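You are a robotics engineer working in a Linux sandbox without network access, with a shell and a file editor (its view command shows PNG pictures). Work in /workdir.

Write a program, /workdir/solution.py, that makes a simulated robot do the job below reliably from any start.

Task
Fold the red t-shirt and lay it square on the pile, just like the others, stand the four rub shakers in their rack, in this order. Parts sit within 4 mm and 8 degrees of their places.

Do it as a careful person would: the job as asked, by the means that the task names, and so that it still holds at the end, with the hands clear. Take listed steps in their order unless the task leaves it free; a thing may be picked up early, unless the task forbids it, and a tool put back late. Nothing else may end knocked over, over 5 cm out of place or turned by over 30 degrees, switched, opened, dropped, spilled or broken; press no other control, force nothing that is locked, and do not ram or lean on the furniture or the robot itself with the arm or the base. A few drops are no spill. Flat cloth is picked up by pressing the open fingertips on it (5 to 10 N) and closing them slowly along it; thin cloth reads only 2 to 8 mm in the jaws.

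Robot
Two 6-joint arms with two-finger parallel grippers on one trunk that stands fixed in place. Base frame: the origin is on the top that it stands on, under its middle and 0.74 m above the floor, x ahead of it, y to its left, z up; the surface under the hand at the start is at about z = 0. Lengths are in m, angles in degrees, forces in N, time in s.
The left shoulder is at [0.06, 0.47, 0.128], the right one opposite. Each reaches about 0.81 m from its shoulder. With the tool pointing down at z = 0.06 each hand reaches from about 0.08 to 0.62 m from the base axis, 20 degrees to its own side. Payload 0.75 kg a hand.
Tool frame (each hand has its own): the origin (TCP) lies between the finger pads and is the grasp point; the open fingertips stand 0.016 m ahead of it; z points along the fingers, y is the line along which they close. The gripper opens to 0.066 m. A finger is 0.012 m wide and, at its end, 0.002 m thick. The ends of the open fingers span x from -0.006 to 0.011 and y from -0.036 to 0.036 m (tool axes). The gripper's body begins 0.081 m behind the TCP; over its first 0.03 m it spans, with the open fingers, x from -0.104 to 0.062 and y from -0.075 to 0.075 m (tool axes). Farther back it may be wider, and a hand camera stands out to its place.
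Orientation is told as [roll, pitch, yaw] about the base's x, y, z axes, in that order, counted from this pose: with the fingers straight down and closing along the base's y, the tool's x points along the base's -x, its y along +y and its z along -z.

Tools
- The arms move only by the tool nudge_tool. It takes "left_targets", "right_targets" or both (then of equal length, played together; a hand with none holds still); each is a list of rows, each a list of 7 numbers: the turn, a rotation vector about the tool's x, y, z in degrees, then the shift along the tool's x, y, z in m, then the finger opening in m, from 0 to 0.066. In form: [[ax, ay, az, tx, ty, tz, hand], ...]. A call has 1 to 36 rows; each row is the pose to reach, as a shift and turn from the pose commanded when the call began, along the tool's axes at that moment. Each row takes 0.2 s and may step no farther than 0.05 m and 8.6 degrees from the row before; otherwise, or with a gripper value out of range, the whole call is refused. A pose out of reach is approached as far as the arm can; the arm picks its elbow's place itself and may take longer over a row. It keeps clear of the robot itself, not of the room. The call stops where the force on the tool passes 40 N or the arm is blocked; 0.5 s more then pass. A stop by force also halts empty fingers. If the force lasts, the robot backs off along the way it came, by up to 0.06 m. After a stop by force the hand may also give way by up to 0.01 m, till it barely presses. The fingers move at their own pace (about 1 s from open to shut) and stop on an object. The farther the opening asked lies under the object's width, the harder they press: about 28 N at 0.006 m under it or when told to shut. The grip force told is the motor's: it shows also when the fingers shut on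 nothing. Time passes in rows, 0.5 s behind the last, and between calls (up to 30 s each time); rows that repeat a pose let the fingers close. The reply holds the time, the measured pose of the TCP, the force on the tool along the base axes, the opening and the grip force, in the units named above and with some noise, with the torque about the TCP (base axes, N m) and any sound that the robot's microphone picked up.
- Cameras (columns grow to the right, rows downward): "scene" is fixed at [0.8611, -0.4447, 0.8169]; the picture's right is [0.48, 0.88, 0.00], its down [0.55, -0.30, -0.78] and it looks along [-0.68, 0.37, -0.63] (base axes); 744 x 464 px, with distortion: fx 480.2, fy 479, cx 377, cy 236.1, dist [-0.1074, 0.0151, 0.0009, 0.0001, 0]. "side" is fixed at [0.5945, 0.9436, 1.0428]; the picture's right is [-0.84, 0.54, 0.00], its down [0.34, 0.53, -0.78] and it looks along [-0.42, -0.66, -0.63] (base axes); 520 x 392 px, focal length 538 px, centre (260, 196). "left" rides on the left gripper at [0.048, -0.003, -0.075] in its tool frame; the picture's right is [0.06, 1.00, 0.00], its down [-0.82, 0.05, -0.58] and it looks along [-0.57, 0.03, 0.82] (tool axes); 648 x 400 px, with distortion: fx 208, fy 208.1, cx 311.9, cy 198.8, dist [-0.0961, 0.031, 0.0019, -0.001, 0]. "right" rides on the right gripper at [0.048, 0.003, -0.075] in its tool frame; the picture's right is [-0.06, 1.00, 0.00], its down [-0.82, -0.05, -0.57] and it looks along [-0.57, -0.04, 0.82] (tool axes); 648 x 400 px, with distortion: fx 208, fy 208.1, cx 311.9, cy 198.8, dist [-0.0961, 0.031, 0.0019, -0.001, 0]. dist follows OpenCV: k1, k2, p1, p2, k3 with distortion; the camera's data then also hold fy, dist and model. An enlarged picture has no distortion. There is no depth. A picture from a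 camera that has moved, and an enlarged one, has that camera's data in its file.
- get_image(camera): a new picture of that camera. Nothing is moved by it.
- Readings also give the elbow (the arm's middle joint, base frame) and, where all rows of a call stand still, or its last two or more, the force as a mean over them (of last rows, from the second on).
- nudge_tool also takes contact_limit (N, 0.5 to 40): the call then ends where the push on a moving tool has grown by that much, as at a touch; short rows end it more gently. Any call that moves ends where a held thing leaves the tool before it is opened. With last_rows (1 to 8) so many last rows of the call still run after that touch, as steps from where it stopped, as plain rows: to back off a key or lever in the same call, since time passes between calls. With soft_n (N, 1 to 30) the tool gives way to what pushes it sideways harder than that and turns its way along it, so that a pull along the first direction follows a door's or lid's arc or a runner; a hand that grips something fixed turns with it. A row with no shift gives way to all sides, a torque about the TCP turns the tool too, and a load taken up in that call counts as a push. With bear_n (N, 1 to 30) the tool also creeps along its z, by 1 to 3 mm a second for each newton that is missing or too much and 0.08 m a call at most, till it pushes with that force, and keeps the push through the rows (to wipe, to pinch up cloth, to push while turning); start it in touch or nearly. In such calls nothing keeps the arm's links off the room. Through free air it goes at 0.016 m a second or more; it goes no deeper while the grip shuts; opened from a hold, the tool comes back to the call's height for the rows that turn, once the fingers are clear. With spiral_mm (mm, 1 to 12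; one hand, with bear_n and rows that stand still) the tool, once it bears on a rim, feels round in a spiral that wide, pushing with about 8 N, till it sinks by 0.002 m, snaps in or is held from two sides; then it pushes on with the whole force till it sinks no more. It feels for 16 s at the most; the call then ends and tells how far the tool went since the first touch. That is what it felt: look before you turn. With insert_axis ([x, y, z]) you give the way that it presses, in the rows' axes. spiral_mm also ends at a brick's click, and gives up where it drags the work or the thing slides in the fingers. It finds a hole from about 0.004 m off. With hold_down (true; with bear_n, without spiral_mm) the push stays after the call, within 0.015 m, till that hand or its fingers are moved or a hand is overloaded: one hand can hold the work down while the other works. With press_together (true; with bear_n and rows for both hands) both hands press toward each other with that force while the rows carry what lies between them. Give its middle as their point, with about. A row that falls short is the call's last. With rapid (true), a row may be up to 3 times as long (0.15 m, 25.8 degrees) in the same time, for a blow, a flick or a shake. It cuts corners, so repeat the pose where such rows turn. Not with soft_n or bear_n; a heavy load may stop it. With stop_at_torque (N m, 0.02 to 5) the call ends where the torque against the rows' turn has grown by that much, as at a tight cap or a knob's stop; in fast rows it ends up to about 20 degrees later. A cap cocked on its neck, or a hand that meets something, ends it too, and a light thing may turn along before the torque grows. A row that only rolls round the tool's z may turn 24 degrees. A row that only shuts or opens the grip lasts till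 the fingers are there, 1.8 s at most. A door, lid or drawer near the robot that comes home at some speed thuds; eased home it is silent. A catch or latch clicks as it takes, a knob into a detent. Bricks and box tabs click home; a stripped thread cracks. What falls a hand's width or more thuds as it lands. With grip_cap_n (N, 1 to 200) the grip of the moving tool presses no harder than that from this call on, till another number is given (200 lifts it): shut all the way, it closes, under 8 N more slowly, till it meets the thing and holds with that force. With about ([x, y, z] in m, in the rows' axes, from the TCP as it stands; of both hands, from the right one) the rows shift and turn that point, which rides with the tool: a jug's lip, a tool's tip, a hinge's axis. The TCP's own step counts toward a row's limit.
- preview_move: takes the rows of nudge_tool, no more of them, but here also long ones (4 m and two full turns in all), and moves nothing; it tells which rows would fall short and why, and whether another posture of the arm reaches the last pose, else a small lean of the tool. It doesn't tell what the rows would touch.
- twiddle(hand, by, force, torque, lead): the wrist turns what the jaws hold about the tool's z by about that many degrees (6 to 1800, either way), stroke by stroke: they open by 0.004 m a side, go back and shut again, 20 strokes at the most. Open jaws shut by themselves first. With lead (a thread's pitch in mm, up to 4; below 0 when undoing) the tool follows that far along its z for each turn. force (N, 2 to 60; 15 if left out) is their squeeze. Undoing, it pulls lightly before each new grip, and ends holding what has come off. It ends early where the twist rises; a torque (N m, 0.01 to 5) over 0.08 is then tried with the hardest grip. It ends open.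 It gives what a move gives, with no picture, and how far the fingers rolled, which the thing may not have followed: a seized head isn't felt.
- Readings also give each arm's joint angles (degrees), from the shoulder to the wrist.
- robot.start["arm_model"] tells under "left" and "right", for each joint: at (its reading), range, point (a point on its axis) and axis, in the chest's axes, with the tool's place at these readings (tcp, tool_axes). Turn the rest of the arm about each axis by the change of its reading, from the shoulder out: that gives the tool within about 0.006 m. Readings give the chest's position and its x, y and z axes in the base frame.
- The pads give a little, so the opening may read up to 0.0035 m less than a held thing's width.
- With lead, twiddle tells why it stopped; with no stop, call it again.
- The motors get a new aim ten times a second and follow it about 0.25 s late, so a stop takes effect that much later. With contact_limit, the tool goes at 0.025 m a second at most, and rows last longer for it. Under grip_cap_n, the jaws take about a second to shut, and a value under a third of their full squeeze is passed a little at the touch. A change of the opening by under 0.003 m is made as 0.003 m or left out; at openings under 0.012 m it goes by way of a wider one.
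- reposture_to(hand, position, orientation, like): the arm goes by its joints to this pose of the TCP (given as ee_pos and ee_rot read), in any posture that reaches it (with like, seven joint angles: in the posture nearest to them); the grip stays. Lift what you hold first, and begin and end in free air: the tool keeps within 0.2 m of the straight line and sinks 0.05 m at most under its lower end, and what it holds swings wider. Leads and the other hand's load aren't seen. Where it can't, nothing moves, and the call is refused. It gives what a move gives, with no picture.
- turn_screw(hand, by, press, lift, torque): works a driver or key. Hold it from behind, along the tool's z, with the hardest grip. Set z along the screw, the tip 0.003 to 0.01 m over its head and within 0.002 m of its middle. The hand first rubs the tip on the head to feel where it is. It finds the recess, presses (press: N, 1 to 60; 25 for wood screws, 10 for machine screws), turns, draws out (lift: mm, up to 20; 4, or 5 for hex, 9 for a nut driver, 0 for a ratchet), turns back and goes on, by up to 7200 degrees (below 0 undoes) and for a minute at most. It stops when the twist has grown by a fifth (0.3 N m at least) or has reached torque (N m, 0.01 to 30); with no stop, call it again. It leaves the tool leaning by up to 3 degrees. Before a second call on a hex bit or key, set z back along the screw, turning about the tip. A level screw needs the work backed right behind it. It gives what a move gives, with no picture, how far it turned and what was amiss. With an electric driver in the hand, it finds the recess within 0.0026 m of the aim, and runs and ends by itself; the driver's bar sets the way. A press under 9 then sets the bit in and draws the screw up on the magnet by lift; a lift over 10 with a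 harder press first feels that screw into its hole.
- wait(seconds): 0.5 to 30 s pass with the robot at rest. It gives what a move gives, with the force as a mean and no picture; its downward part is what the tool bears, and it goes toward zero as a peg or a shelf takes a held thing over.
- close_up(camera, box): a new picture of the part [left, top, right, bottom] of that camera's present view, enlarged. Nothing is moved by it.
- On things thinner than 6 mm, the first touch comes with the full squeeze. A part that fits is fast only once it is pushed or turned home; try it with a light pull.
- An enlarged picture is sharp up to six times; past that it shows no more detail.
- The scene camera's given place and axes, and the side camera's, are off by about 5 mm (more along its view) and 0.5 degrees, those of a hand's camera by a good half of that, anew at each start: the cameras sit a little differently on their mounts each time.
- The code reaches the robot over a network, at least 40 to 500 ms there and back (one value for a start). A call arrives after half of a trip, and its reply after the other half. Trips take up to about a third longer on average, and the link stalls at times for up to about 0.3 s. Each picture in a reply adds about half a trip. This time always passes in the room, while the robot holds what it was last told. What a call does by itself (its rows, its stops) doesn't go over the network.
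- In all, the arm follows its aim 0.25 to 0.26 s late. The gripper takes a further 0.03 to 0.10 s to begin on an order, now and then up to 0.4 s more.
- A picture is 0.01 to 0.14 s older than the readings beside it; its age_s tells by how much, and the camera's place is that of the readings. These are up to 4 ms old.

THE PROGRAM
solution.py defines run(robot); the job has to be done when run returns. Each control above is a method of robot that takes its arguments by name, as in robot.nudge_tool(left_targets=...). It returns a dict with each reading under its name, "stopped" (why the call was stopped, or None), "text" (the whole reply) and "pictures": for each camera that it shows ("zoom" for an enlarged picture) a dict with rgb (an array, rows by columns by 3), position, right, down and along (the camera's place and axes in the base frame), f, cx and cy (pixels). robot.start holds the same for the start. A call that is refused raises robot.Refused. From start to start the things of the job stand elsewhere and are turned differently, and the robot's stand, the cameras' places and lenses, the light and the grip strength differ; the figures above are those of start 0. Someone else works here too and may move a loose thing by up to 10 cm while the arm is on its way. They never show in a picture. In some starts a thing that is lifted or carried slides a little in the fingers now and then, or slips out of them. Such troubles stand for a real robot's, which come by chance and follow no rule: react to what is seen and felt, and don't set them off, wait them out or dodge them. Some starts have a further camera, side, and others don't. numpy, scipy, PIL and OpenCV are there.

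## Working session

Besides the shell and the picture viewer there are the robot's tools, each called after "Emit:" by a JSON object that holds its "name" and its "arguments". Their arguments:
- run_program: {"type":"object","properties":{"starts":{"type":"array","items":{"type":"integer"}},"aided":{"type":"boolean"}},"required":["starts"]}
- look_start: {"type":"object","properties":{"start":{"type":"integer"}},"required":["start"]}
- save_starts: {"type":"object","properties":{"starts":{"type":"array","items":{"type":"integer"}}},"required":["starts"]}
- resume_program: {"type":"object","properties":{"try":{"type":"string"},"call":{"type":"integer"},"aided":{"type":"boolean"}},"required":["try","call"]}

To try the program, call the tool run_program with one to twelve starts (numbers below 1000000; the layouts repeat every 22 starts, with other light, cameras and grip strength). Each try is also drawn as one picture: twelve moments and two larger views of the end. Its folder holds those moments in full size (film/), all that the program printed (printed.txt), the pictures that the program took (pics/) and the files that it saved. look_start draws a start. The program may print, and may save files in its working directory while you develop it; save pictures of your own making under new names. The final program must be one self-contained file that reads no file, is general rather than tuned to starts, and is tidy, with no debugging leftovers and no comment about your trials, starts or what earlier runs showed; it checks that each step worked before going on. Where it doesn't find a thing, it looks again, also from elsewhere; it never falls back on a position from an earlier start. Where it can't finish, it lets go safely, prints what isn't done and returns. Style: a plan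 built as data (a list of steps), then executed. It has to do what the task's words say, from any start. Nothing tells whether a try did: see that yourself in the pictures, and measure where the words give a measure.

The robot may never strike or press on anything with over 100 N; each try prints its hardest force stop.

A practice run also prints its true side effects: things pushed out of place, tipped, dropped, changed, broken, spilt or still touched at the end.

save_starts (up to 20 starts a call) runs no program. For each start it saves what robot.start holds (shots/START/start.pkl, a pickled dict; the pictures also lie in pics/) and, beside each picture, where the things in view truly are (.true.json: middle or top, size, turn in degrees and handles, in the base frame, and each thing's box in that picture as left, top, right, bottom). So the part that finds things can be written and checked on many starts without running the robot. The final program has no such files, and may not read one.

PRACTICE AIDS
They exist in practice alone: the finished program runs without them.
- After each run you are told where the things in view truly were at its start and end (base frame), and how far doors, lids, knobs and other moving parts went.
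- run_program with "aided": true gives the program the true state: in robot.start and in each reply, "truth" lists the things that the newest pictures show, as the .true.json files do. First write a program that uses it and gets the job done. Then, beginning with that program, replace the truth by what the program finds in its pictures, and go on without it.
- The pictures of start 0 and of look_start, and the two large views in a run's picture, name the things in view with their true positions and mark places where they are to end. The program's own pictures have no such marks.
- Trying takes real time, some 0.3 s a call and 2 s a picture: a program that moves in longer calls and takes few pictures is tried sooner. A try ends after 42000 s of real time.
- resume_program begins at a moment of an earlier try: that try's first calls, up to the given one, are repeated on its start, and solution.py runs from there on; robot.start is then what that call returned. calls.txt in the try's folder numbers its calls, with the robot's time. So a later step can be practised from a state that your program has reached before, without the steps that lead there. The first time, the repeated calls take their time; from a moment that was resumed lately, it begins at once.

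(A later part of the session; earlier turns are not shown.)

```bash
cd /workdir; cat dev/a_geom.py dev/b_arm.py
```

```text
"""Fold the t-shirt onto the pile, then stand the four rub shakers in their rack.

Lengths are in metres and angles in degrees, except joint angles, which are in
radians. A pose is a 4x4 matrix in the base frame. A "true" pose is a reading
corrected by the arm's error model, which is fitted from pictures at the outset.
"""
from dataclasses import dataclass

import cv2
import numpy as np
from scipy.spatial.transform import Rotation

X, Y, Z = np.eye(3)
HANDS = ("left", "right")
SIDE = {"left": 1, "right": -1}
FINGERS_DOWN = np.diag([-1.0, 1.0, -1.0])
FINGERTIP = 0.016          # the fingertips stand this far ahead of the TCP
WIDE_OPEN = 0.066
TRAVEL_HEIGHT = 0.17       # an empty hand clears everything on the table


class Trouble(Exception):
    """A step cannot be finished."""


class Mishap(Trouble):
    """Something is not as expected, but a fresh look and another try may put it right."""


# ---------------------------------------------------------------- geometry

def unit(vector):
    return np.asarray(vector, float) / (np.linalg.norm(vector) + 1e-12)


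def turn(axis, degrees):
    return Rotation.from_rotvec(np.asarray(axis, float) * np.radians(degrees)).as_matrix()


def turn_between(first, second):
    """Rotation vector, in the first pose's axes, that leads to the second pose."""
    return Rotation.from_matrix(first[:3, :3].T @ second[:3, :3]).as_rotvec(degrees=True)


def heading(degrees):
    return turn(Z, degrees) @ X


def bearing(vector):
    return float(np.degrees(np.arctan2(vector[1], vector[0])))


def wrap(degrees):
    return (degrees + 180.0) % 360.0 - 180.0


def at_height(point, height):
    return np.array([point[0], point[1], height])


def pose(position, rotation):
    matrix = np.eye(4)
    matrix[:3, :3], matrix[:3, 3] = rotation, position
    return matrix


def shifted(matrix, shift):
    return pose(matrix[:3, 3] + shift, matrix[:3, :3])


def blend(first, second, share):
    rotation = first[:3, :3] @ turn(turn_between(first, second), share)
    return pose(first[:3, 3] + share * (second[:3, 3] - first[:3, 3]), rotation)


def pointing_down(yaw, lean=0.0, toward=0.0):
    """Tool rotation with the fingers leaning from straight down toward a bearing."""
    return turn(heading(toward - 90.0), lean) @ turn(Z, yaw) @ FINGERS_DOWN


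def tip_pose(tip, rotation):
    return pose(tip - FINGERTIP * rotation[:, 2], rotation)


def tip_of(matrix):
    return matrix[:3, 3] + FINGERTIP * matrix[:3, 2]


@dataclass
class Frame:
    """A place and direction on the table: u runs along the bearing, v to its left."""
    origin: np.ndarray
    yaw: float

    def point(self, u, v, z=0.0):
        return at_height(self.origin, z) + turn(Z, self.yaw) @ [u, v, 0.0]

    def local(self, points):
        return (np.asarray(points)[..., :2] - self.origin[:2]) @ turn(Z, self.yaw)[:2, :2]

    def world(self, points, z=0.0):
        flat = np.asarray(points) @ turn(Z, self.yaw)[:2, :2].T + self.origin[:2]
        return np.concatenate([flat, np.full(flat.shape[:-1] + (1,), z)], -1)


# ---------------------------------------------------------------- one arm

class Arm:
    """Kinematics of one arm, with its sag, its friction and the error of its readings.

    The joints are: swing about the vertical, dip of the upper arm, bend of the
    elbow, roll of the forearm, pitch of the wrist and spin of the tool.
    """

    AXES = (Z, Y, Y, X, Y, X)
    TOOL = np.array([[0.0, 0.0, 1.0], [0.0, 1.0, 0.0], [-1.0, 0.0, 0.0]])
    CLEAR_SIGHT = unit([-0.11, 0.0, 0.99])                    # middle of what the fingers don't hide
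    LOWEST = np.radians([-150, -175, 22, -100, 12, -168])
    HIGHEST = np.radians([150, -11, 162, 100, 120, 168])
    SAG = np.radians([0, 0.085, 0.16, 0.9, 0.3, 0])           # per N m of gravity
    FRICTION = np.radians([0.23, 0.42, 0.48, 0.1, 0.1, 0.3])
    # Spread of: joint offsets, flex under gravity, camera shift, camera turn.
    ERROR_SPREAD = np.r_[np.radians([1.5, 1.5, 1.5, 3.5, 2.5, 2.5, 0.1, 0.15, 0.6, 0.5]),
                         [0.0022] * 3, np.radians([0.25] * 3)]

    def __init__(self, model, chest):
        points = np.array(model["point"])
        self.shoulder = points[1] + chest
        self.upper = np.linalg.norm(points[3] - points[1])
        self.fore = np.linalg.norm(points[5] - points[3])
        self.hand = np.linalg.norm(np.array(model["tcp"]) - points[5])
        self.error = np.zeros(len(self.ERROR_SPREAD))
        self.mount = None            # told pose of the hand camera in the tool's frame
        self.read = None             # last reading of the TCP
        self.sent = None             # pose that the motors were last told, in readings' terms
        self.aim = None              # true pose that the arm was last sent to
        self.lag = np.zeros(6)       # side of its friction band that each joint is on
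        self.grip = WIDE_OPEN

    def chain(self, joints):
        """Point and axis of each joint, and the pose of the TCP."""
        place, rotation, points, axes = self.shoulder, np.eye(3), [], []
        for axis, angle, link in zip(self.AXES, joints, (0, self.upper, self.fore, 0, 0, self.hand)):
            points.append(place)
            axes.append(rotation @ axis)
            rotation = rotation @ cv2.Rodrigues(axis * angle)[0]
            place = place + link * rotation[:, 0]
        return np.array(points), np.array(axes), pose(place, rotation @ self.TOOL)

    def joints(self, target):
        """Joint angles, elbow up, for a pose; the arm is stretched if it is too far."""
        wrist = target[:3, 3] - self.hand * target[:3, 2] - self.shoulder
        span = np.linalg.norm(wrist)
        cosine = (span ** 2 - self.upper ** 2 - self.fore ** 2) / (2 * self.upper * self.fore)
        bend = np.arccos(np.clip(cosine, -1, 1))
        swing = np.arctan2(wrist[1], wrist[0])
        dip = -np.arcsin(wrist[2] / span) - np.arctan2(self.fore * np.sin(bend),
                                                        self.upper + self.fore * np.cos(bend))
        forearm = turn(Z, np.degrees(swing)) @ turn(Y, np.degrees(dip + bend))
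        rest = forearm.T @ target[:3, :3] @ self.TOOL.T
        return np.array([swing, dip, bend, np.arctan2(rest[1, 0], -rest[2, 0]),
                         np.arccos(np.clip(rest[0, 0], -1, 1)), np.arctan2(rest[0, 1], rest[0, 2])])

    def gravity(self, joints):
        """Rough torque of the arm's weight about each joint."""
        points, axes, tool = self.chain(joints)
        weights = ((7.8, (points[1] + points[2]) / 2, 1), (6.9, (points[2] + points[4]) / 2, 2),
                   (2.0, points[4], 4), (6.9, (tool @ [-0.015, 0, -0.11, 1])[:3], 5))
        torque = np.zeros(6)
        for weight, centre, last in weights:
            lever = centre - points[:last + 1]
            torque[:last + 1] += weight * (lever[:, 0] * axes[:last + 1, 1] - lever[:, 1] * axes[:last + 1, 0])
        return torque

    def misreading(self, joints, error=None):
        error = self.error if error is None else error
        return error[:6] + np.r_[0, error[6:10], 0] * self.gravity(joints)

    def true_pose(self, read=None, error=None):
        joints = self.joints(self.read if read is None else read)
        return self.chain(joints + self.misreading(joints, error))[2]

    def true_camera(self, told, error=None):
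        """True pose of the hand camera, given the pose that came with its picture."""
        error = self.error if error is None else error
        mount = pose(self.mount[:3, 3] + error[10:13], cv2.Rodrigues(error[13:])[0] @ self.mount[:3, :3])
        return self.true_pose(told @ np.linalg.inv(self.mount), error) @ mount

    def motor_joints(self, target):
        """Joint angles that the motors must be told to bring the TCP to a true pose."""
        joints = self.joints(target)
        return joints - self.misreading(joints) - self.SAG * self.gravity(joints)

    def reaches(self, target):
        true, told = self.joints(target), self.motor_joints(target)
        return bool(true[2] > self.LOWEST[2] and (told > self.LOWEST).all() and (told < self.HIGHEST).all())

    def outward(self, point):
        return bearing(point - self.shoulder)

    def distance(self, point):
        return float(np.linalg.norm((point - self.shoulder)[:2]))

    def upright(self, tip, rotation):
        """Fingertip pose, leaning outward no more than it takes to be within reach."""
        for lean in np.arange(0.0, 50.0, 1.0):
            target = tip_pose(tip, turn(heading(self.outward(tip) - 90.0), lean) @ rotation)
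            if self.reaches(target):
                return target
        raise Trouble(f"the place {np.round(tip, 2)} is out of reach")

    def level_jaws(self, tip, rotation):
        """Fingertip pose within reach, leaning only about the line along which the fingers close."""
        way = np.sign(np.cross(rotation[:, 1], rotation[:, 2]) @ heading(self.outward(tip)))
        for lean in np.arange(0.0, 50.0, 1.0):
            target = tip_pose(tip, rotation @ turn(Y, way * lean))
            if self.reaches(target) and self.reaches(shifted(target, 0.02 * Z)):
                return target
        raise Trouble(f"the place {np.round(tip, 2)} is out of reach")

    def viewpoint(self, target, distance, rotation):
        """Pose from which the hand camera sees a point past the fingers, leaning as reach demands."""
        for lean in np.arange(0.0, 60.0, 2.0):
            leaning = turn(heading(self.outward(target) - 90.0), lean) @ rotation
            place = pose(target - leaning @ (distance * self.CLEAR_SIGHT + self.mount[:3, 3]), leaning)
            if self.reaches(place):
                return place
        raise Trouble(f"the place {np.round(target, 2)} cannot be looked at")


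# ---------------------------------------------------------------- the robot

class Rig:
    """The robot's controls, in true base-frame poses."""

    ROWS_PER_CALL = 36
    ROW_TURN = 7.0

    def __init__(self, robot):
        self.robot = robot
        start = robot.start
        self.arms = {hand: Arm(start["arm_model"][hand], np.array(start["chest position"]))
                     for hand in HANDS}
        self.fixed_cameras = [name for name in start["pictures"] if name not in HANDS]
        self.note(start)
        for hand, arm in self.arms.items():
            arm.mount = np.linalg.inv(arm.read) @ View(start["pictures"][hand]).told
            self.resume_from_reading(hand)

    def note(self, reply):
        self.reply = reply
        for hand, arm in self.arms.items():
            rotation = Rotation.from_euler("xyz", reply[hand + "_ee_rot"], degrees=True).as_matrix()
            arm.read = pose(reply[hand + "_ee_pos"], rotation @ FINGERS_DOWN)

    def opening(self, hand):
        return self.reply[hand + "_gripper_width"]

    def where(self, hand):
        return self.arms[hand].true_pose()

    def look(self, camera):
        picture = self.robot.get_image(camera=camera)["pictures"][camera]
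        return View(picture, self.arms.get(camera))

    def wait(self, seconds):
        self.note(self.robot.wait(seconds=seconds))

    def play(self, rows, **options):
        """Play rows of (true pose, opening) for each hand; False if the robot stopped early."""
        orders = {hand: self._orders(self.arms[hand], rows[hand]) for hand in rows}
        total = len(next(iter(rows.values())))
        done = 0
        while done < total:
            count = min(self._rows_that_fit(self.arms[hand], orders[hand][done:]) for hand in rows)
            targets = {hand + "_targets": [self._row(self.arms[hand], *order)
                                           for order in orders[hand][done:done + count]] for hand in rows}
            self.note(self.robot.nudge_tool(**targets, **options))
            done += count
            fell_short = any("out of reach" in key for key in self.reply)
            for hand in rows:
                arm = self.arms[hand]
                (arm.sent, arm.grip), arm.aim = orders[hand][done - 1], rows[hand][done - 1][0]
                if self.reply["stopped"] or fell_short:
                    self.resume_from_reading(hand)
            if self.reply["stopped"] or fell_short:
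                return False
        return True

    @staticmethod
    def _orders(arm, rows):
        """Motor poses for rows of true poses, each joint led by its friction."""
        orders, before = [], arm.motor_joints(arm.aim)
        for target, grip in rows:
            joints = arm.motor_joints(target)
            arm.lag = np.clip(arm.lag + (joints - before) / np.radians(0.15), -1, 1)
            orders.append((arm.chain(joints + arm.lag * arm.FRICTION)[2], grip))
            before = joints
        return orders

    def _rows_that_fit(self, arm, orders):
        for count, (target, _) in enumerate(orders[:self.ROWS_PER_CALL]):
            if np.linalg.norm(turn_between(arm.sent, target)) > 160:
                return count
        return min(len(orders), self.ROWS_PER_CALL)

    @staticmethod
    def _row(arm, target, grip):
        shift = arm.sent[:3, :3].T @ (target[:3, 3] - arm.sent[:3, 3])
        return [*turn_between(arm.sent, target).tolist(), *shift.tolist(), float(grip)]

    def resume_from_reading(self, hand):
        """Take the arm's reading as its aim, after the robot has changed the aim by itself."""
        arm = self.arms[hand]
        arm.aim = arm.true_pose()
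        arm.sent = arm.chain(arm.motor_joints(arm.aim) + arm.lag * arm.FRICTION)[2]

    def rows(self, start, waypoints, step):
        """Rows for each hand along straight lines through waypoints of (pose, opening)."""
        rows = {hand: [] for hand in waypoints}
        before = dict(start)
        for leg in zip(*waypoints.values()):
            after = dict(zip(waypoints, leg))
            count = max(max(np.linalg.norm(after[hand][0][:3, 3] - before[hand][0][:3, 3]) / step,
                            np.linalg.norm(turn_between(before[hand][0], after[hand][0])) / self.ROW_TURN, 1)
                        for hand in rows)
            for share in np.linspace(0, 1, int(np.ceil(count)) + 1)[1:]:
                for hand in rows:
                    (first, was), (second, grip) = before[hand], after[hand]
                    rows[hand].append((blend(first, second, share), was + share * (grip - was)))
            before = after
        return rows

    def follow(self, paths, step=0.03, grip=None, **options):
        """Move hands together along straight lines through their lists of poses."""
        for hand in paths:
            self.resume_from_reading(hand)
        start = {hand: (self.arms[hand].aim, self.arms[hand].grip) for hand in paths}
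        waypoints = {hand: [(target, self.arms[hand].grip if grip is None else grip) for target in path]
                     for hand, path in paths.items()}
        return self.play(self.rows(start, waypoints, step), **options)

    def set_grip(self, hands, openings, **options):
        """Keep the hands still while their fingers go through a list of openings."""
        return self.play({hand: [(self.arms[hand].aim, grip) for grip in openings] for hand in hands}, **options)

    def settle(self, targets, tolerance=0.002, tries=3):
        """Correct what friction has left between the hands and their target poses."""
        for _ in range(tries):
            off = {hand: [target] for hand, target in targets.items()
                   if np.linalg.norm(self.where(hand)[:3, 3] - target[:3, 3]) > tolerance
                   or np.linalg.norm(turn_between(self.where(hand), target)) > 1.2}
            if not off:
                return
            self.follow(off, step=0.01)

    def travel(self, targets, height=TRAVEL_HEIGHT, grip=None):
        """Rise to a clear height, swing over by the joints and come down to the target poses."""
        paths = {}
        for hand, target in targets.items():
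            arm = self.arms[hand]
            first, last = (self._raised(arm, end, height) for end in (arm.true_pose(), target))
            over = np.linspace(arm.joints(first), arm.joints(last), 25)
            paths[hand] = [arm.true_pose()] + [arm.chain(joints)[2] for joints in over] + [target]
        paths = {hand: self.even_steps(path) for hand, path in paths.items()}
        longest = max(map(len, paths.values()))
        paths = {hand: path + path[-1:] * (longest - len(path)) for hand, path in paths.items()}
        if not self.follow(paths, step=0.04, grip=grip):
            raise Trouble(f"a move was cut short: {self.reply['stopped'] or 'out of reach'}")

    def rest(self, *hands):
        """Take hands up and back, each in front of its own shoulder."""
        self.travel({hand: pose(at_height(self.arms[hand].shoulder + 0.25 * X, 0.3), FINGERS_DOWN) for hand in hands},
                    grip=WIDE_OPEN)

    @staticmethod
    def _raised(arm, start, height):
        tip = tip_of(start)
        return start if tip[2] >= height else arm.upright(at_height(tip, height), start[:3, :3])

    def even_steps(self, path):
        """The same path, in as few poses as the limits of a row allow."""
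        effort = np.cumsum([0] + [max(np.linalg.norm(b[:3, 3] - a[:3, 3]) / 0.036,
                                      np.linalg.norm(turn_between(a, b)) / (self.ROW_TURN - 0.3), 1e-6)
                                  for a, b in zip(path, path[1:])])
        marks = np.interp(np.linspace(0, effort[-1], int(effort[-1]) + 2)[1:], effort, np.arange(len(path)))
        legs = np.minimum(marks.astype(int), len(path) - 2)
        return [blend(path[leg], path[leg + 1], mark - leg) for leg, mark in zip(legs, marks)]
```

```bash
cd /workdir; cat dev/c_view.py dev/d_cal.py dev/e_cloth.py
```

```text
# ---------------------------------------------------------------- pictures

class View:
    """One picture with its camera, and its colours measured against the table's."""

    def __init__(self, picture, arm=None):
        self.arm = arm
        self.rgb = np.asarray(picture["rgb"])
        axes = np.array([picture["right"], picture["down"], picture["along"]], float).T
        self.told = pose(picture["position"], Rotation.from_matrix(axes).as_matrix())
        self.focal = np.array([picture["f"], picture.get("fy") or picture["f"]], float)
        self.centre = np.array([picture["cx"], picture["cy"]], float) - 0.5
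        self.lens = np.array(picture.get("dist") if picture.get("dist") is not None else np.zeros(5), float)
        self.pose = arm.true_camera(self.told) if arm else self.told
        self.colour = cv2.GaussianBlur(self.rgb.astype(np.float32), (0, 0), 0.8) + 2
        relative = np.log(self.colour / self._table_colour())
        self.light = relative[..., 1]
        self.redness = relative[..., 0] - relative[..., 1]
        self.blueness = relative[..., 2] - relative[..., 1]
        self.kinds = np.stack([self.orange(), self.dark(), self.table(), self.red()], -1).astype(np.float32)

    def _table_colour(self):
        """The commonest bright, pale colour where the camera looks at the table's plane."""
        grid = np.stack(np.meshgrid(np.arange(-0.1, 0.5, 0.008), np.arange(-0.7, 0.7, 0.008), [0.0]), -1)
        seen = self.sample(self.colour, grid[:, :, 0]).reshape(-1, 3)
        seen = seen[np.isfinite(seen[:, 0])]
        for pixels in (seen, self.colour.reshape(-1, 3)[::17]):
            pale = pixels[(pixels[:, 0] < 1.28 * pixels[:, 1]) & (pixels[:, 1] > 75)]
            if len(pale) > 30:
                return np.median(pale[pale[:, 1] >= np.percentile(pale[:, 1], 35)], 0)
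        return np.array([165.0, 153.0, 132.0], np.float32)

    def project(self, points):
        """Pixels of base-frame points; far off the picture for points out of sight."""
        local = (np.asarray(points) - self.pose[:3, 3]) @ self.pose[:3, :3]
        x, y = np.moveaxis(local[..., :2] / np.maximum(local[..., 2:], 1e-4), -1, 0)
        k1, k2, p1, p2, k3 = self.lens
        square = np.minimum(x * x + y * y, 5.0)
        radial = 1 + square * (k1 + square * (k2 + square * k3))
        bent = np.stack([x * radial + 2 * p1 * x * y + p2 * (square + 2 * x * x),
                         y * radial + 2 * p2 * x * y + p1 * (square + 2 * y * y)], -1)
        return np.where((square < 5.0)[..., None], bent * self.focal + self.centre, -1e3)

    def rays(self, pixels):
        """Directions, in the camera's axes and of depth 1, through pixels."""
        bent = (np.asarray(pixels, float) - self.centre) / self.focal
        k1, k2, p1, p2, k3 = self.lens
        x, y = bent.T
        for _ in range(12):
            square = x * x + y * y
            radial = 1 + square * (k1 + square * (k2 + square * k3))
            x, y = ((bent[:, 0] - 2 * p1 * x * y - p2 * (square + 2 * x * x)) / radial,
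                    (bent[:, 1] - 2 * p2 * x * y - p1 * (square + 2 * y * y)) / radial)
        return np.stack([x, y, np.ones(len(x))], -1)

    def on_plane(self, rays, height):
        """Where rays meet a level plane, and at what depth."""
        directions = rays @ self.pose[:3, :3].T
        depth = (height - self.pose[2, 3]) / np.minimum(directions[:, 2], -0.02)
        return self.pose[:3, 3] + directions * depth[:, None], depth

    def sample(self, image, points):
        """Values of an image at a two-dimensional array of points; NaN out of sight."""
        pixels = self.project(points).astype(np.float32)
        return cv2.remap(np.asarray(image, np.float32), pixels[..., 0], pixels[..., 1], cv2.INTER_LINEAR,
                         borderMode=cv2.BORDER_CONSTANT, borderValue=(np.nan,) * 4)

    def red(self):
        return (self.redness > 0.33) & (self.blueness > -0.13) & (self.colour[..., 0] > 35)

    def brown(self):
        return (self.redness > 0.12) & (self.blueness < -0.05 - 0.13 * self.redness) & (self.light < -0.35)

    def orange(self):
        return self.brown() & (self.redness > 0.31)

    def yellow(self):
        return (self.redness > 0.05) & (self.blueness < -0.45) & (self.light > -0.3)

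    def dark(self):
        return (self.redness < 0.14) & (self.light < np.where(self.blueness > 0.07, -0.3, -0.6))

    def table(self):
        return (abs(self.redness) < 0.14) & (self.blueness > -0.15) & (self.light > -0.55) & ~self.dark()

    def outline(self, inside, contrast, outside):
        """Sub-pixel points where one region borders on another; the contrast is high inside."""
        inside = cv2.morphologyEx(inside.astype(np.uint8), cv2.MORPH_OPEN, np.ones((3, 3)))
        contours = [c[::2, 0] for c in cv2.findContours(inside, cv2.RETR_LIST, cv2.CHAIN_APPROX_NONE)[0]
                    if len(c) > 40]
        if not contours:
            return np.zeros((0, 2))
        points = np.vstack(contours)
        slope = np.gradient(cv2.GaussianBlur(inside.astype(np.float32), (0, 0), 1.5))
        normals = -np.stack([slope[axis][points[:, 1], points[:, 0]] for axis in (1, 0)], -1)
        normals /= np.linalg.norm(normals, axis=1, keepdims=True) + 1e-9
        across = (points[:, None] + np.arange(-4, 4.1, 0.5)[:, None] * normals[:, None]).astype(np.float32)
        profile, within, beyond = (cv2.remap(image.astype(np.float32), across[..., 0], across[..., 1], cv2.INTER_LINEAR)
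                                   for image in (contrast, inside, outside))
        drop = profile[:, :1] - profile[:, -1:]
        edge = 0.5 * np.clip((profile - profile[:, -1:]) / np.maximum(drop, 1e-3), 0, 1).sum(1) - 3.65
        good = (within[:, 0] > 0.9) & (beyond[:, -1] > 0.9) & (drop[:, 0] > 8)
        return (points + edge[:, None] * normals)[good]


# ---------------------------------------------------------------- the flat shirt, and calibration on it

# Half of the garment's pattern: u runs from the back of the neck to the hem, v across.
HALF_PATTERN = np.array([
    (-0.0015, 0.0), (-0.0025, 0.0147), (-0.0047, 0.0263), (-0.0083, 0.0377), (-0.0142, 0.0464),
    (-0.0149, 0.0513), (-0.0049, 0.0619), (0.0204, 0.1221), (0.0315, 0.1486), (0.0527, 0.189),
    (0.0842, 0.2408), (0.1695, 0.1868), (0.152, 0.1505), (0.3861, 0.1497)])
PATTERN = np.vstack([HALF_PATTERN, (HALF_PATTERN * [1, -1])[:0:-1]])
CLOTH_HEIGHT = 0.003


def to_outline(points, corners):
    """Signed distance of points from a polygon (positive outside), and its normals there."""
    sides = np.roll(corners, -1, 0) - corners
    normals = np.stack([-sides[:, 1], sides[:, 0]], -1) / np.linalg.norm(sides, axis=1, keepdims=True)
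    offsets = points[:, None] - corners
    offsets = offsets - np.clip((offsets * sides).sum(2) / (sides ** 2).sum(1), 0, 1)[..., None] * sides
    outward = (offsets * normals).sum(2)
    nearest = (np.linalg.norm(offsets, axis=2) - 1e-6 * abs(outward)).argmin(1)
    each = np.arange(len(points))
    return np.linalg.norm(offsets[each, nearest], axis=1) * np.sign(outward[each, nearest]), normals[nearest]


def rectangle(length, width):
    return np.array([(-1, -1), (-1, 1), (1, 1), (1, -1)]) * [length / 2, width / 2]


def spot(views, colour, corners, height, wanted=lambda points: 1.0):
    """Rough frame of a flat thing, by laying its outline over what has its colour; or None."""
    cell = 0.008
    xs, ys = np.arange(-0.1, 0.7, cell), np.arange(-0.7, 0.7, cell)
    grid = np.stack(np.meshgrid(xs, ys, [height], indexing="ij"), -1)[:, :, 0]
    votes = sum(np.nan_to_num(view.sample(1.0 * colour(view) - view.table(), grid)) * (0.4 if view.arm else 1.0)
                for view in views)
    votes = (np.clip(votes, -1, 1) * wanted(grid)).astype(np.float32)
    span = np.arange(-40, 41) * cell
    around = np.stack(np.meshgrid(span, span, indexing="ij"), -1)
    middle = (corners.min(0) + corners.max(0)) / 2
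    best = (0.0, None)
    for yaw in np.arange(-45.0, 46.0, 3.0):
        distance = to_outline(Frame(np.zeros(3), yaw).local(around).reshape(-1, 2) + middle, corners)[0]
        stencil = np.where(distance < 0, 1.0, np.where(distance < 0.04, -1.0, 0.0)).reshape(around.shape[:2])
        match = cv2.filter2D(votes, -1, stencil.astype(np.float32), borderType=cv2.BORDER_CONSTANT)
        row, column = np.unravel_index(match.argmax(), match.shape)
        if match[row, column] / abs(stencil).sum() > best[0]:
            origin = Frame(grid[row, column], yaw).point(*-middle)
            best = (match[row, column] / abs(stencil).sum(), Frame(origin, yaw))
    return best[1] if best[0] > 0.3 else None


def spot_shirt(views):
    return spot(views, View.red, PATTERN, CLOTH_HEIGHT)


def cloth_rays(view):
    """Rays through the points where red cloth borders on the table."""
    return view.rays(view.outline(view.red(), view.colour[..., 0] - view.colour[..., 1], view.table()))


def outline_misfit(view, rays, shirt):
    """Pixel distances of rays from the shirt's pattern, with their slopes in the camera's
    shift and turn and in the shirt's shift and turn."""
    points, depth = view.on_plane(rays, CLOTH_HEIGHT)
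    distance, normals = to_outline(shirt.local(points), PATTERN)
    normals = normals @ turn(Z, shirt.yaw)[:2, :2].T
    sight = points - view.pose[:3, 3]
    planes = np.c_[normals, -(sight[:, :2] * normals).sum(1) / sight[:, 2]]
    scale = view.focal[0] / depth / np.linalg.norm((planes @ view.pose[:3, :3])[:, :2], axis=1)
    lever = points - shirt.origin
    by_shirt = -np.c_[normals, lever[:, 0] * normals[:, 1] - lever[:, 1] * normals[:, 0]]
    misfit = (distance - 0.0012 * abs(planes[:, 2])) * scale
    return misfit, np.c_[planes, np.cross(sight, planes)] * scale[:, None], by_shirt * scale[:, None]


def camera_slopes(view):
    """How a hand camera shifts and turns with each term of its arm's error."""
    slopes = []
    for nudge in np.eye(len(view.arm.error)) * 1e-4:
        moved = view.arm.true_camera(view.told, view.arm.error + nudge)
        spin = Rotation.from_matrix(moved[:3, :3] @ view.pose[:3, :3].T).as_rotvec()
        slopes.append(np.r_[moved[:3, 3] - view.pose[:3, 3], spin] / 1e-4)
    return np.array(slopes).T


def calibrate(arms, views, shirt):
    """Fit both arms' errors and the shirt's frame to the shirt's outline in hand-camera views.

    Returns the frame and, for each arm, the share of outline points that fit.
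    """
    size = len(Arm.ERROR_SPREAD)
    prior = np.diag(1 / np.r_[np.tile(Arm.ERROR_SPREAD, len(arms)), 0.05, 0.05, 0.2] ** 2)
    wobble = np.diag(1 / np.r_[[0.0006] * 3, [np.radians(0.12)] * 3] ** 2)
    sightings = []
    for view in views:
        rays = cloth_rays(view)
        points, depth = view.on_plane(rays, CLOTH_HEIGHT)
        near = (to_outline(shirt.local(points), PATTERN)[0] < 0.03 + 0.15 * depth) & (depth < 0.75)
        sightings.append((view, rays[near], arms.index(view.arm), camera_slopes(view)))
    for reach in (25, 18, 12, 9, 6, 4, 3, 2, 1.5, 1, 1, 1):
        normal = prior.copy()
        pull = prior @ np.r_[np.concatenate([arm.error for arm in arms]), 0, 0, 0]
        fitting = [[] for _ in arms]
        for view, rays, index, slopes in sightings:
            misfit, by_camera, by_shirt = outline_misfit(view, rays, shirt)
            fitting[index].extend(abs(misfit) < 2.5)
            jacobian = np.zeros((len(rays), len(prior)))
            jacobian[:, index * size:(index + 1) * size], jacobian[:, -3:] = by_camera @ slopes, by_shirt
            weight = 0.1 / reach ** 2 / (1 + (misfit / reach) ** 2) ** 2
            # Each view may be off by a little play of its own, which is eliminated here.
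            coupling = jacobian.T @ (by_camera * weight[:, None])
            own = coupling @ np.linalg.inv(by_camera.T @ (by_camera * weight[:, None]) + wobble)
            normal += jacobian.T @ (jacobian * weight[:, None]) - own @ coupling.T
            pull += jacobian.T @ (weight * misfit) - own @ by_camera.T @ (weight * misfit)
        change = -np.linalg.solve(normal, pull)
        for index, arm in enumerate(arms):
            arm.error = arm.error + change[index * size:(index + 1) * size]
        shirt = Frame(shirt.origin + [change[-3], change[-2], 0], shirt.yaw + np.degrees(change[-1]))
        for view in views:
            view.pose = view.arm.true_camera(view.told)
    return shirt, [float(np.mean(fits)) if len(fits) > 200 else 0.0 for fits in fitting]


# ---------------------------------------------------------------- handling cloth

# Left hand's views of the flat shirt (the right's are mirrored): u, v, distance, yaw, lean, toward.
CALIBRATION_VIEWS = (
    (0.35, 0.00, 0.36, -120, 35, -80), (0.35, 0.16, 0.36, -60, 35, -140), (0.06, 0.11, 0.41, 0, 35, -90),
    (0.09, 0.00, 0.35, 0, 20, -60), (0.21, 0.14, 0.33, 10, 25, 10), (0.33, 0.08, 0.30, 30, 35, -160))


def look_from_both_sides(rig, frame, u, v, distance, yaw, lean, toward):
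    """A picture from each hand, each from its own side of a frame."""
    rig.travel({hand: rig.arms[hand].viewpoint(
        frame.point(u, side * v), distance, pointing_down(frame.yaw + side * yaw, lean, frame.yaw + side * toward))
        for hand, side in SIDE.items()})
    return [rig.look(hand) for hand in HANDS]


def cloth_outline(views, height):
    """Points of the base frame's plane where red cloth borders on the table."""
    points = []
    for view in views:
        seen, depth = view.on_plane(cloth_rays(view), height)
        points.append(seen[depth < 0.7, :2])
    return np.vstack(points)


def track(frame, points, corners, trusted):
    """Move a frame so that the trusted part of a polygon in it meets the outline points."""
    for reach in (0.03, 0.02, 0.012, 0.008, 0.005, 0.003, 0.002, 0.002):
        local = frame.local(points)
        local = local[trusted(local)]
        distance, normals = to_outline(local, corners)
        slopes = np.c_[normals, local[:, 0] * normals[:, 1] - local[:, 1] * normals[:, 0]]
        weighted = slopes / (1 + (distance[:, None] / reach) ** 2) ** 2
        u, v, yaw = np.linalg.solve(weighted.T @ slopes + np.diag([0.5, 0.5, 0.02]), weighted.T @ distance)
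        frame = Frame(frame.point(u, v), frame.yaw + np.degrees(yaw))
    return frame


def pinch(rig, targets, opening=0.03, press=7):
    """Press the open fingertips on the cloth and close them; True if each hand holds some."""
    hands = list(targets)
    above = {hand: shifted(target, 0.012 * Z) for hand, target in targets.items()}
    rig.travel(above, grip=opening)
    rig.settle(above)
    rig.follow({hand: [target] for hand, target in targets.items()}, step=0.006)
    bearing_down = dict(bear_n=press, insert_axis=(-targets[hands[0]][2, :3]).tolist())
    rig.set_grip(hands, [opening] * 4, **bearing_down)
    rig.set_grip(hands, [opening * 0.66, opening * 0.33, 0], **bearing_down)
    rig.follow({hand: [shifted(rig.where(hand), 0.018 * Z)] for hand in hands}, step=0.01)
    return all(rig.opening(hand) > 0.0008 for hand in hands)
```

```bash
cd /workdir; cat dev/f_find.py dev/g_shake.py
```

```text
# ---------------------------------------------------------------- finding the shakers

SHAKER_RADIUS, SHAKER_HEIGHT = 0.023, 0.092
RACK_SIDE, RACK_FLOOR, RACK_TOP, RING_PITCH, RING_RADIUS = 0.156, 0.012, 0.028, 0.08, 0.031
EDGE_BIAS = 0.7            # pixels by which blur eats into a dark thing's outline
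# Spots on a shaker: along its axis, toward the camera and sideways, from its middle.
BAND_SPOTS = np.array([(0.025, 0.02, side) for side in (-0.011, 0, 0.011)])
JAR_SPOTS = np.array([(along, 0.018, side) for along in (-0.03, -0.005) for side in (-0.012, 0.012)])
CAP_SPOTS = np.array([(0.04, 0.018, -0.012), (0.04, 0.018, 0.012), (0.046, 0.01, 0), (0.046, -0.008, 0)])
BESIDE_SPOTS = np.array([(along, 0, side) for along in (-0.01, 0.025, 0.043) for side in (-0.035, 0.035)])


@dataclass
class Shaker:
    centre: np.ndarray
    axis: np.ndarray          # from its foot to its cap

    @property
    def stands(self):
        return self.axis[2] > 0.7

    @property
    def pose(self):
        return pose(self.centre, np.eye(3) if self.stands else turn(Z, bearing(self.axis)) @ turn(Y, 90))


def shaker_votes(view, centres, axis):
    """How much a view looks like a shaker at each centre: from -1 to 1, and 0 where it is hidden."""
    front = view.pose[:3, 3] - centres
    front = front - np.outer(front @ axis, axis)
    front /= np.linalg.norm(front, axis=1, keepdims=True)
    axes = np.stack([np.broadcast_to(axis, front.shape), front, np.cross(axis, front)], 1)
    band, jar, cap, beside = (
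        np.nan_to_num(view.sample(view.kinds, centres[:, None] + spots @ axes)).mean(1)
        for spots in (BAND_SPOTS, JAR_SPOTS, CAP_SPOTS, BESIDE_SPOTS))
    orange, dark, table, red = range(4)
    alike = cap[:, dark] * band[:, orange] * (jar[:, orange] + 0.7 * jar[:, table])
    apart = 0.3 + 0.7 * (beside[:, table] + beside[:, red])
    return alike * apart - 0.3 * (cap[:, table] + cap[:, red]) * (band[:, table] + band[:, red])


def spot_shakers(views):
    """Rough places of the shakers that the views show, standing or lying, the likeliest first."""
    grid = np.stack(np.meshgrid(np.arange(-0.17, 0.56, 0.006), np.arange(-0.75, 0.75, 0.006), [0.0]), -1)[:, :, 0]
    found = []
    for height, axes in ((SHAKER_HEIGHT / 2, [Z]), (SHAKER_RADIUS, map(heading, range(0, 360, 15)))):
        # Only places that lie beside something orange in two views are worth the work.
        near = sum(cv2.dilate(np.nan_to_num(view.sample(view.orange(), grid + height * Z)), np.ones((11, 11)))
                   for view in views)
        centres = (grid + height * Z)[near >= min(len(views), 2) - 0.5][:30000]
        for axis in axes if len(centres) else ():
            votes = sum(shaker_votes(view, centres, axis) for view in views)
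            found += [(vote, Shaker(centre, axis)) for vote, centre in zip(votes[votes > 0.35], centres[votes > 0.35])]
    shakers = []
    for vote, shaker in sorted(found, key=lambda entry: -entry[0]):
        if all(np.linalg.norm((shaker.centre - other.centre)[:2]) > 0.06 for other in shakers):
            shaker.vote = vote
            shakers.append(shaker)
    return shakers


def solid_distance(excess):
    """Signed distance from a solid, given by how much points pass its bounds along each of its axes."""
    return np.minimum(excess.max(0), 0) + np.linalg.norm(np.maximum(excess, 0), axis=0)


def to_cylinder(points, radius=SHAKER_RADIUS, height=SHAKER_HEIGHT):
    return solid_distance(np.stack([np.hypot(points[..., 0], points[..., 1]) - radius, abs(points[..., 2]) - height / 2]))


def to_rack(points):
    plate = abs(points - RACK_FLOOR / 2 * Z) - [RACK_SIDE / 2, RACK_SIDE / 2, RACK_FLOOR / 2]
    ring = np.concatenate([abs(points[..., :2]) - RING_PITCH / 2, points[..., 2:] - RACK_TOP / 2], -1)
    return np.minimum(solid_distance(np.moveaxis(plate, -1, 0)), to_cylinder(ring, RING_RADIUS, RACK_TOP))


def fit_solid(view, pixels, distance_to, place, spreads, axis=Z, reach=0.015):
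    """Shift a solid, and turn it about an axis, till the rays through its outline's pixels graze it.

    Returns its pose and the pixels that fit. The spreads say how far each shift and the turn may go.
    """
    rays = view.rays(pixels) @ view.pose[:3, :3].T
    rays /= np.linalg.norm(rays, axis=1, keepdims=True)
    eye, change, fitted = view.pose[:3, 3], np.zeros(4), place
    prior = np.diag(1 / np.square(spreads))
    for share in (1, 0.6, 0.4, 0.25, 0.16, 0.1, 0.07, 0.07, 0.07):
        depths = rays @ (fitted[:3, 3] - eye)
        points = eye + rays[:, None] * (depths[:, None] + np.arange(-0.1, 0.1, 0.001))[..., None]
        local = (points - fitted[:3, 3]) @ fitted[:3, :3]
        local = local[np.arange(len(rays)), distance_to(local).argmin(1)]
        misses = distance_to(local) + EDGE_BIAS * depths / view.focal[0]
        normals = np.stack([distance_to(local + 5e-4 * way) - distance_to(local - 5e-4 * way) for way in (X, Y, Z)], -1)
        normals = normals @ fitted[:3, :3].T
        normals -= (normals * rays).sum(1, keepdims=True) * rays
        normals /= np.linalg.norm(normals, axis=1, keepdims=True) + 1e-9
        slopes = np.c_[normals, np.radians(np.cross(local @ fitted[:3, :3].T, normals) @ axis)]
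        weights = 0.05 / (share * reach) ** 2 * np.maximum(1 - (misses / (2 * share * reach)) ** 2, 0) ** 2
        weighted = slopes * weights[:, None]
        change += np.linalg.solve(weighted.T @ slopes + prior, weighted.T @ misses - prior @ change)
        fitted = pose(place[:3, 3] + change[:3], turn(axis, change[3]) @ place[:3, :3])
        near = abs(misses) < 3 * reach
        pixels, rays, misses = pixels[near], rays[near], misses[near]
    return fitted, pixels[abs(misses) < 0.1 * reach]


def fit_shaker(view, guess):
    """Exact place of a shaker from its outline in a close view; None if too little of that shows."""
    pixels = np.vstack([view.outline(view.dark(), -view.colour[..., 0], ~view.dark()),
                        view.outline(view.orange(), -view.colour[..., 2], view.table())])
    place, fitting = fit_solid(view, pixels, to_cylinder, guess.pose, [0.02, 0.02, 0.004, 15])
    cap = guess.centre + 0.4 * SHAKER_HEIGHT * guess.axis
    shown = len(fitting) * np.linalg.norm(cap - view.pose[:3, 3]) / (np.pi * SHAKER_RADIUS * view.focal[0])
    fit_shaker.shown = shown
    return Shaker(place[:3, 3], place[:3, 2]) if shown > 0.3 else None


def fit_rack(view, guess):
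    """Exact frame of the rack from its outline in a close view; None if too little of that shows."""
    pixels = view.outline(view.brown(), -view.colour[..., 2], view.table())
    place, fitting = fit_solid(view, pixels, to_rack, pose(guess.origin, turn(Z, guess.yaw)), [0.015, 0.015, 0.003, 8])
    rack = Frame(place[:3, 3], bearing(place[:3, 0]))
    seen = abs(rack.local(view.on_plane(view.rays(fitting), RACK_FLOOR)[0]))
    fit_rack.shown = ((seen[:, 0] > seen[:, 1]).sum(), (seen[:, 0] < seen[:, 1]).sum())
    return rack if min((seen[:, 0] > seen[:, 1]).sum(), (seen[:, 0] < seen[:, 1]).sum()) >= 10 else None


# ---------------------------------------------------------------- what stands on the table

PILE_OUTLINE = rectangle(0.199, 0.18)
PILE_HEIGHT = 0.06
RINGS = rectangle(RING_PITCH, RING_PITCH)[[3, 0, 2, 1]]
# Left hand's views of its half of the table (the right's are mirrored): x, y, distance, yaw, lean, toward.
SURVEY_VIEWS = ((0.12, 0.26, 0.40, -90, 0, 0), (0.25, 0.47, 0.40, 0, 0, 0),
                (0.20, 0.45, 0.36, 0, 20, 180), (0.36, 0.35, 0.45, 0, 0, 0))
FURTHER_VIEWS = ((0.34, 0.10, 0.40, -30, 20, -60), (0.10, 0.66, 0.38, 90, 0, 0), (0.00, 0.28, 0.36, -90, 20, -120),
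                 (0.42, 0.52, 0.36, 0, 20, 20))
BASE = Frame(np.zeros(3), 0.0)


class Table:
    """Where the things of the job were last seen."""

    def __init__(self, rig):
        self.rig = rig
        self.pile = self.rack = None
        self.loose = []              # shakers that are not in the rack
        self.filled = []             # rings that hold one

    def survey(self):
        """Find the pile, the rack and all shakers, looking further afield if one of them is missing."""
        views = []
        for stations in (SURVEY_VIEWS, FURTHER_VIEWS):
            views += [view for station in stations for view in look_from_both_sides(self.rig, BASE, *station)]
            views += [self.rig.look(camera) for camera in self.rig.fixed_cameras]
            self.pile = self.pile or spot_pile(views)
            self.rack = spot(views, View.brown, rectangle(RACK_SIDE, RACK_SIDE), RACK_FLOOR) or self.rack
            wanted = len(RINGS) - len(self.filled)
            self.loose = [shaker for shaker in spot_shakers(views) if not self.is_racked(shaker)][:wanted]
            if self.pile and self.rack and len(self.loose) == wanted:
                return
        if not (self.pile and self.rack and self.loose):
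            raise Trouble("the pile, the rack or the shakers cannot be found")

    def ring(self, index):
        return self.rack.point(*RINGS[index], RACK_FLOOR + self.rack.origin[2])

    def is_racked(self, shaker):
        return any(np.linalg.norm((shaker.centre - self.ring(index))[:2]) < 0.04 for index in self.filled)

    def obstacles(self, but=None):
        """Upright cylinders that cover what stands on the table: rows of x, y, radius and top."""
        rows = [(*arm.shoulder[:2], radius, top) for arm in self.rig.arms.values()
                for radius, top in ((0.105, 0.02), (0.07, 0.2))]
        rows += [(0.0, 0.0, 0.05, 1.0)]
        rows += [(*self.pile.point(*corner)[:2], 0.068, 0.095) for corner in PILE_OUTLINE / 2]
        rows += [(*self.ring(index)[:2], 0.05, RACK_TOP) for index in range(len(RINGS))]
        rows += [(*self.ring(index)[:2], SHAKER_RADIUS, RACK_FLOOR + SHAKER_HEIGHT) for index in self.filled]
        rows += [(*shaker.centre[:2], *((SHAKER_RADIUS, SHAKER_HEIGHT) if shaker.stands else (0.05, 0.046)))
                 for shaker in self.loose if shaker is not but]
        return np.array(rows)

    def free_spots(self, arm, near, but, allowed=lambda spot: True):
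        """Bare places within an arm's easy reach, the nearest to a point first."""
        obstacles = self.obstacles(but)
        spots = [np.array([x, y, 0.0]) for x in np.arange(-0.03, 0.46, 0.025) for y in np.arange(-0.65, 0.66, 0.025)]
        spots = [spot for spot in spots if 0.18 < arm.distance(spot) < 0.54 and allowed(spot)
                 and (np.linalg.norm(spot[:2] - obstacles[:, :2], axis=1) - obstacles[:, 2]).min() > 0.065]
        return sorted(spots, key=lambda spot: np.linalg.norm((spot - near)[:2]))[:120]


def spot_pile(views):
    """Rough frame of the pile, which is red and lies round a yellow flame; or None."""
    grid = np.stack(np.meshgrid(np.arange(0.0, 0.6, 0.006), np.arange(-0.7, 0.7, 0.006), [PILE_HEIGHT]), -1)[:, :, 0]
    votes = cv2.blur(sum(np.nan_to_num(view.sample(view.yellow(), grid)) for view in views), (5, 5))
    flame = grid.reshape(-1, 3)[votes.argmax()]
    if votes.max() < 0.5:
        return None
    return spot(views, lambda view: view.red() | view.yellow(), PILE_OUTLINE, PILE_HEIGHT - 0.01,
                lambda points: np.linalg.norm((points - flame)[..., :2], axis=-1) < 0.16)


# ---------------------------------------------------------------- handling shakers

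GRIP_HEIGHT = 0.066        # of the TCP over a shaker's foot
STAND_OFF = 0.065          # from the last look to the grasp
UPRIGHT_LEANS = (0, -12, 12, -24, 24)
LYING_LEANS = (-45, 45, -55, 55, -65, 65, -73, 73)
CROSSWISE_LEANS = (-90, 90, -78, 78, -105, 105, -120, 120)
# Points that bound the open hand and the wrist, in the tool's frame.
HAND_POINTS = np.array([(x, side * y, z) for side in (-1, 1) for x, y, z in (
    (0, 0.036, 0.016), (0, 0.044, -0.01), (0, 0.058, -0.045), (0, 0.075, -0.081), (0.04, 0.075, -0.081),
    (0.07, 0.02, -0.07), (-0.104, 0.03, -0.081), (-0.05, 0.03, -0.081),
    (0.035, 0.035, -0.14), (-0.035, 0.035, -0.14), (0.035, 0.035, -0.21), (-0.035, 0.035, -0.21))])


def clearance(target, obstacles):
    """Room between the open hand and the obstacles or the table."""
    points = HAND_POINTS @ target[:3, :3].T + target[:3, 3]
    beside = np.linalg.norm(points[:, None, :2] - obstacles[:, :2], axis=2) - obstacles[:, 2]
    return min(np.maximum(beside, points[:, 2:] - obstacles[:, 3]).min(), points[:, 2].min() + 0.005)


def standing_at(foot):
    return Shaker(foot + SHAKER_HEIGHT / 2 * Z, Z)


def grasp_pose(shaker, roll, lean):
    """Tool pose round a shaker: rolled about its axis, and leaning from it about the line of the fingers."""
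    return shaker.pose @ pose((GRIP_HEIGHT - SHAKER_HEIGHT / 2) * Z, pointing_down(roll) @ turn(Y, lean))


def backed_off(target):
    return shifted(target, -STAND_OFF * target[:3, 2])


def grasps(arm, shaker, leans, obstacles):
    """The rolls and leans within reach that leave the hand some room, the best first."""
    options = []
    for roll in arm.outward(shaker.centre) + np.arange(-150, 151, 10) if shaker.stands else (0, 180):
        for lean in leans:
            target = grasp_pose(shaker, roll, lean)
            room = min(clearance(target, obstacles), clearance(backed_off(target), obstacles))
            if room > -0.002 and all(map(arm.reaches, (target, backed_off(target), shifted(target, 0.11 * Z)))):
                strain = 1e-4 * abs(lean) + 0.002 * abs(arm.joints(target)[5])
                options.append((min(room, 0.022) - strain, roll, lean))
    return [option[1:] for option in sorted(options, reverse=True)]


def first_place(arm, goals, lean, obstacles):
    """The first of some goals that a shaker held with this lean can be put at, with the grasp there; or None."""
    return next(((goal, roll, lean) for goal in goals for roll, _ in grasps(arm, goal, [lean], obstacles)), None)


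def plan_move(arm, shaker, feet, obstacles):
    """A grasp, and the place that it leads to. A lying shaker that cannot be stood up
    from where it lies is laid in the open first, with its cap away from the arm."""
    lying = (Shaker(foot + SHAKER_RADIUS * Z, heading(arm.outward(foot) + aside))
             for foot in feet for aside in (0, 60, -60))
    ways = [(UPRIGHT_LEANS if shaker.stands else LYING_LEANS, [standing_at(foot) for foot in feet[:30]])]
    if not shaker.stands:
        ways.append((CROSSWISE_LEANS, [goal for goal in lying if grasps(arm, goal, LYING_LEANS[:2], obstacles)]))
    for leans, goals in ways:
        for grasp in grasps(arm, shaker, leans, obstacles):
            place = first_place(arm, goals, grasp[1], obstacles)
            if place:
                return grasp, place
    raise Mishap("a shaker cannot be got at")


def carrying_path(arm, start, end, obstacles, lowest):
    """Poses that swing a held shaker round the arm's base, no higher than the things on the way demand."""
    shares = np.linspace(0, 1, 25)
    ends = [place[:3, 3] for place in (start, end)]
    bearings = np.interp(shares, [0, 1], [arm.outward(point) for point in ends])
    distances = np.interp(shares, [0, 1], [arm.distance(point) for point in ends])
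    low = obstacles[obstacles[:, 3] < 0.12]
    path = []
    for joints, angle, distance in zip(np.linspace(arm.joints(start), arm.joints(end), len(shares)), bearings, distances):
        point = arm.shoulder + distance * heading(angle)
        gaps = np.linalg.norm(point[:2] - low[:, :2], axis=1) - low[:, 2]
        foot = max(lowest, (low[:, 3] + 0.025 - 3 * np.maximum(gaps - 0.055, 0)).max())
        swung = arm.chain(joints)[2]
        path.append(pose(at_height(point, GRIP_HEIGHT + foot), turn(Z, angle - arm.outward(swung[:3, 3])) @ swung[:3, :3]))
    return path


class ShakerWork:
    """Moves shakers out of the way, from arm to arm and into the rack."""

    ATTEMPTS = 7

    def __init__(self, rig, table):
        self.rig, self.table = rig, table

    def clear(self, in_the_way):
        """Stand every shaker that is in the way somewhere else."""
        def next_move():
            for shaker in self.table.loose:
                if in_the_way(shaker.centre, 0.0) or not shaker.stands:
                    hand = self._nearer_hand(shaker.centre)
                    spots = self.table.free_spots(self.rig.arms[hand], shaker.centre, shaker,
                                                  lambda spot: not in_the_way(spot, 0.015))
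                    self._move(hand, shaker, spots)
                    return False
            return True
        self._persist(next_move, 2 * self.ATTEMPTS)

    def rack_one(self):
        """Stand one more shaker in the rack, passing it from arm to arm by way of the table if need be."""
        def next_move():
            hand = self._nearer_hand(self.table.rack.origin)
            arm = self.rig.arms[hand]
            shaker = min(self.table.loose, key=lambda loose: arm.distance(loose.centre))
            if shaker.stands and arm.distance(shaker.centre) < 0.56:
                return self._move_to_rack(hand, shaker)
            helper = self._nearer_hand(shaker.centre)
            self.rig.rest(*HANDS)
            near = shaker.centre if helper == hand else np.array([0.24, 0.0, 0.0])
            self._move(helper, shaker, self.table.free_spots(self.rig.arms[helper], near, shaker))
            self.rig.rest(helper)
            return False
        self._persist(next_move, self.ATTEMPTS)

    def _persist(self, next_move, attempts):
        for _ in range(attempts):
            try:
                if not self.table.loose:
                    raise Mishap("a shaker is missing")
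                if next_move():
                    return
            except Mishap as mishap:
                print(f"{mishap}; looking again")
                self.rig.set_grip(HANDS, [WIDE_OPEN])
                self.rig.rest(*HANDS)
                self.table.survey()
        raise Trouble("a shaker could not be brought to its place")

    def _nearer_hand(self, point):
        return min(HANDS, key=lambda hand: self.rig.arms[hand].distance(point))

    def _move(self, hand, shaker, spots):
        place = self._fetch(hand, shaker, spots)
        self._set_down(hand, shaker, *place)

    def _move_to_rack(self, hand, shaker):
        """True once the shaker is seen to stand in a ring."""
        rig, table = self.rig, self.table
        self._measure_rack(hand)
        ring = next(index for index in range(len(RINGS)) if index not in table.filled)
        goal, roll, lean = self._fetch(hand, shaker, [table.ring(ring)])
        seat = grasp_pose(goal, roll, lean)
        if not self._insert(hand, seat):
            rig.follow({hand: [shifted(seat, 0.05 * Z)]}, step=0.015)
            arm, obstacles = rig.arms[hand], table.obstacles(shaker)
            place = first_place(arm, map(standing_at, table.free_spots(arm, goal.centre, shaker)), lean, obstacles)
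            self._carry(hand, grasp_pose(*place), obstacles, 0.04)
            self._set_down(hand, shaker, *place)
            return False
        seen = self._let_go(hand, goal)
        if np.linalg.norm((seen.centre - goal.centre)[:2]) > 0.009 or seen.centre[2] > goal.centre[2] + 0.009:
            raise Mishap("a shaker does not sit in its ring")
        table.loose = [loose for loose in table.loose if loose is not shaker]
        table.filled.append(ring)
        return True

    def _measure_rack(self, hand):
        rig, table = self.rig, self.table
        for distance in (0.3, 0.215):
            rig.travel({hand: rig.arms[hand].viewpoint(table.rack.point(-0.02, 0, RACK_FLOOR), distance,
                                                       pointing_down(table.rack.yaw))}, grip=WIDE_OPEN)
            table.rack, known = fit_rack(rig.look(hand), table.rack), table.rack
            if not table.rack:
                table.rack = known
                raise Mishap("the rack is not where it was")

    def _fetch(self, hand, shaker, feet):
        """Pick a shaker up and bring it over the first of some places that suits; returns that place."""
        rig, arm, obstacles = self.rig, self.rig.arms[hand], self.table.obstacles(shaker)
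        for _ in range(4):
            grasp, place = plan_move(arm, shaker, feet, obstacles)
            rig.travel({hand: backed_off(grasp_pose(shaker, *grasp))}, grip=WIDE_OPEN)
            seen = fit_shaker(rig.look(hand), shaker)
            if not seen:
                raise Mishap("a shaker is not where it was")
            moved = np.linalg.norm(seen.centre - shaker.centre)
            shaker.centre, shaker.axis = seen.centre, seen.axis
            if moved < 0.012:
                break
        target = grasp_pose(shaker, *grasp)
        rig.follow({hand: [blend(backed_off(target), target, 0.25), target]}, step=0.012)
        rig.settle({hand: target}, tolerance=0.0015)
        rig.set_grip([hand], [0.0])
        self._carry(hand, grasp_pose(*place), obstacles, 0.03 if shaker.stands else 0.11)
        return place

    def _carry(self, hand, end, obstacles, lowest):
        rig = self.rig
        self._check_hold(hand)
        start = rig.where(hand)
        path = carrying_path(rig.arms[hand], start, end, obstacles, lowest)
        path = rig.even_steps([start, *path, shifted(end, 0.04 * Z)])
        arrived = rig.follow({hand: path}, step=0.03)
        self._check_hold(hand)
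        if not arrived:
            rig.follow({hand: [path[-1]]}, step=0.02)

    def _check_hold(self, hand):
        if not 0.036 < self.rig.opening(hand) < 0.051:
            raise Mishap("the hand has no hold of its shaker")

    def _lower(self, hand, target):
        """Go down gently to a pose or till something is touched; returns how far above the pose that is."""
        self.rig.follow({hand: [target]}, step=0.003, contact_limit=7)
        self._check_hold(hand)
        return self.rig.where(hand)[2, 3] - target[2, 3]

    def _insert(self, hand, seat):
        """Lower a held shaker into a ring, feeling for the opening if it meets the rim."""
        rig = self.rig
        entry = shifted(seat, (RACK_TOP - RACK_FLOOR + 0.007) * Z)
        if self._lower(hand, entry) < 0.003:
            rig.settle({hand: entry}, tolerance=0.0012)
            if self._lower(hand, shifted(seat, -0.004 * Z)) < 0.011:
                return True
        rig.set_grip([hand], [0.0] * 10, bear_n=6, spiral_mm=6, insert_axis=(-rig.arms[hand].read[2, :3]).tolist())
        self._check_hold(hand)
        return rig.where(hand)[2, 3] - seat[2, 3] < 0.007

    def _set_down(self, hand, shaker, goal, roll, lean):
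        self._lower(hand, shifted(grasp_pose(goal, roll, lean), -0.007 * Z))
        seen = self._let_go(hand, goal)
        shaker.centre, shaker.axis = seen.centre, seen.axis

    def _let_go(self, hand, goal):
        """Open, back away and see that the shaker stands where it was put."""
        rig = self.rig
        rig.resume_from_reading(hand)
        rig.set_grip([hand], [WIDE_OPEN])
        rig.follow({hand: [backed_off(rig.where(hand))]}, step=0.02)
        seen = fit_shaker(rig.look(hand), goal)
        if not seen:
            raise Mishap("a shaker does not stand where it was put")
        return seen
```

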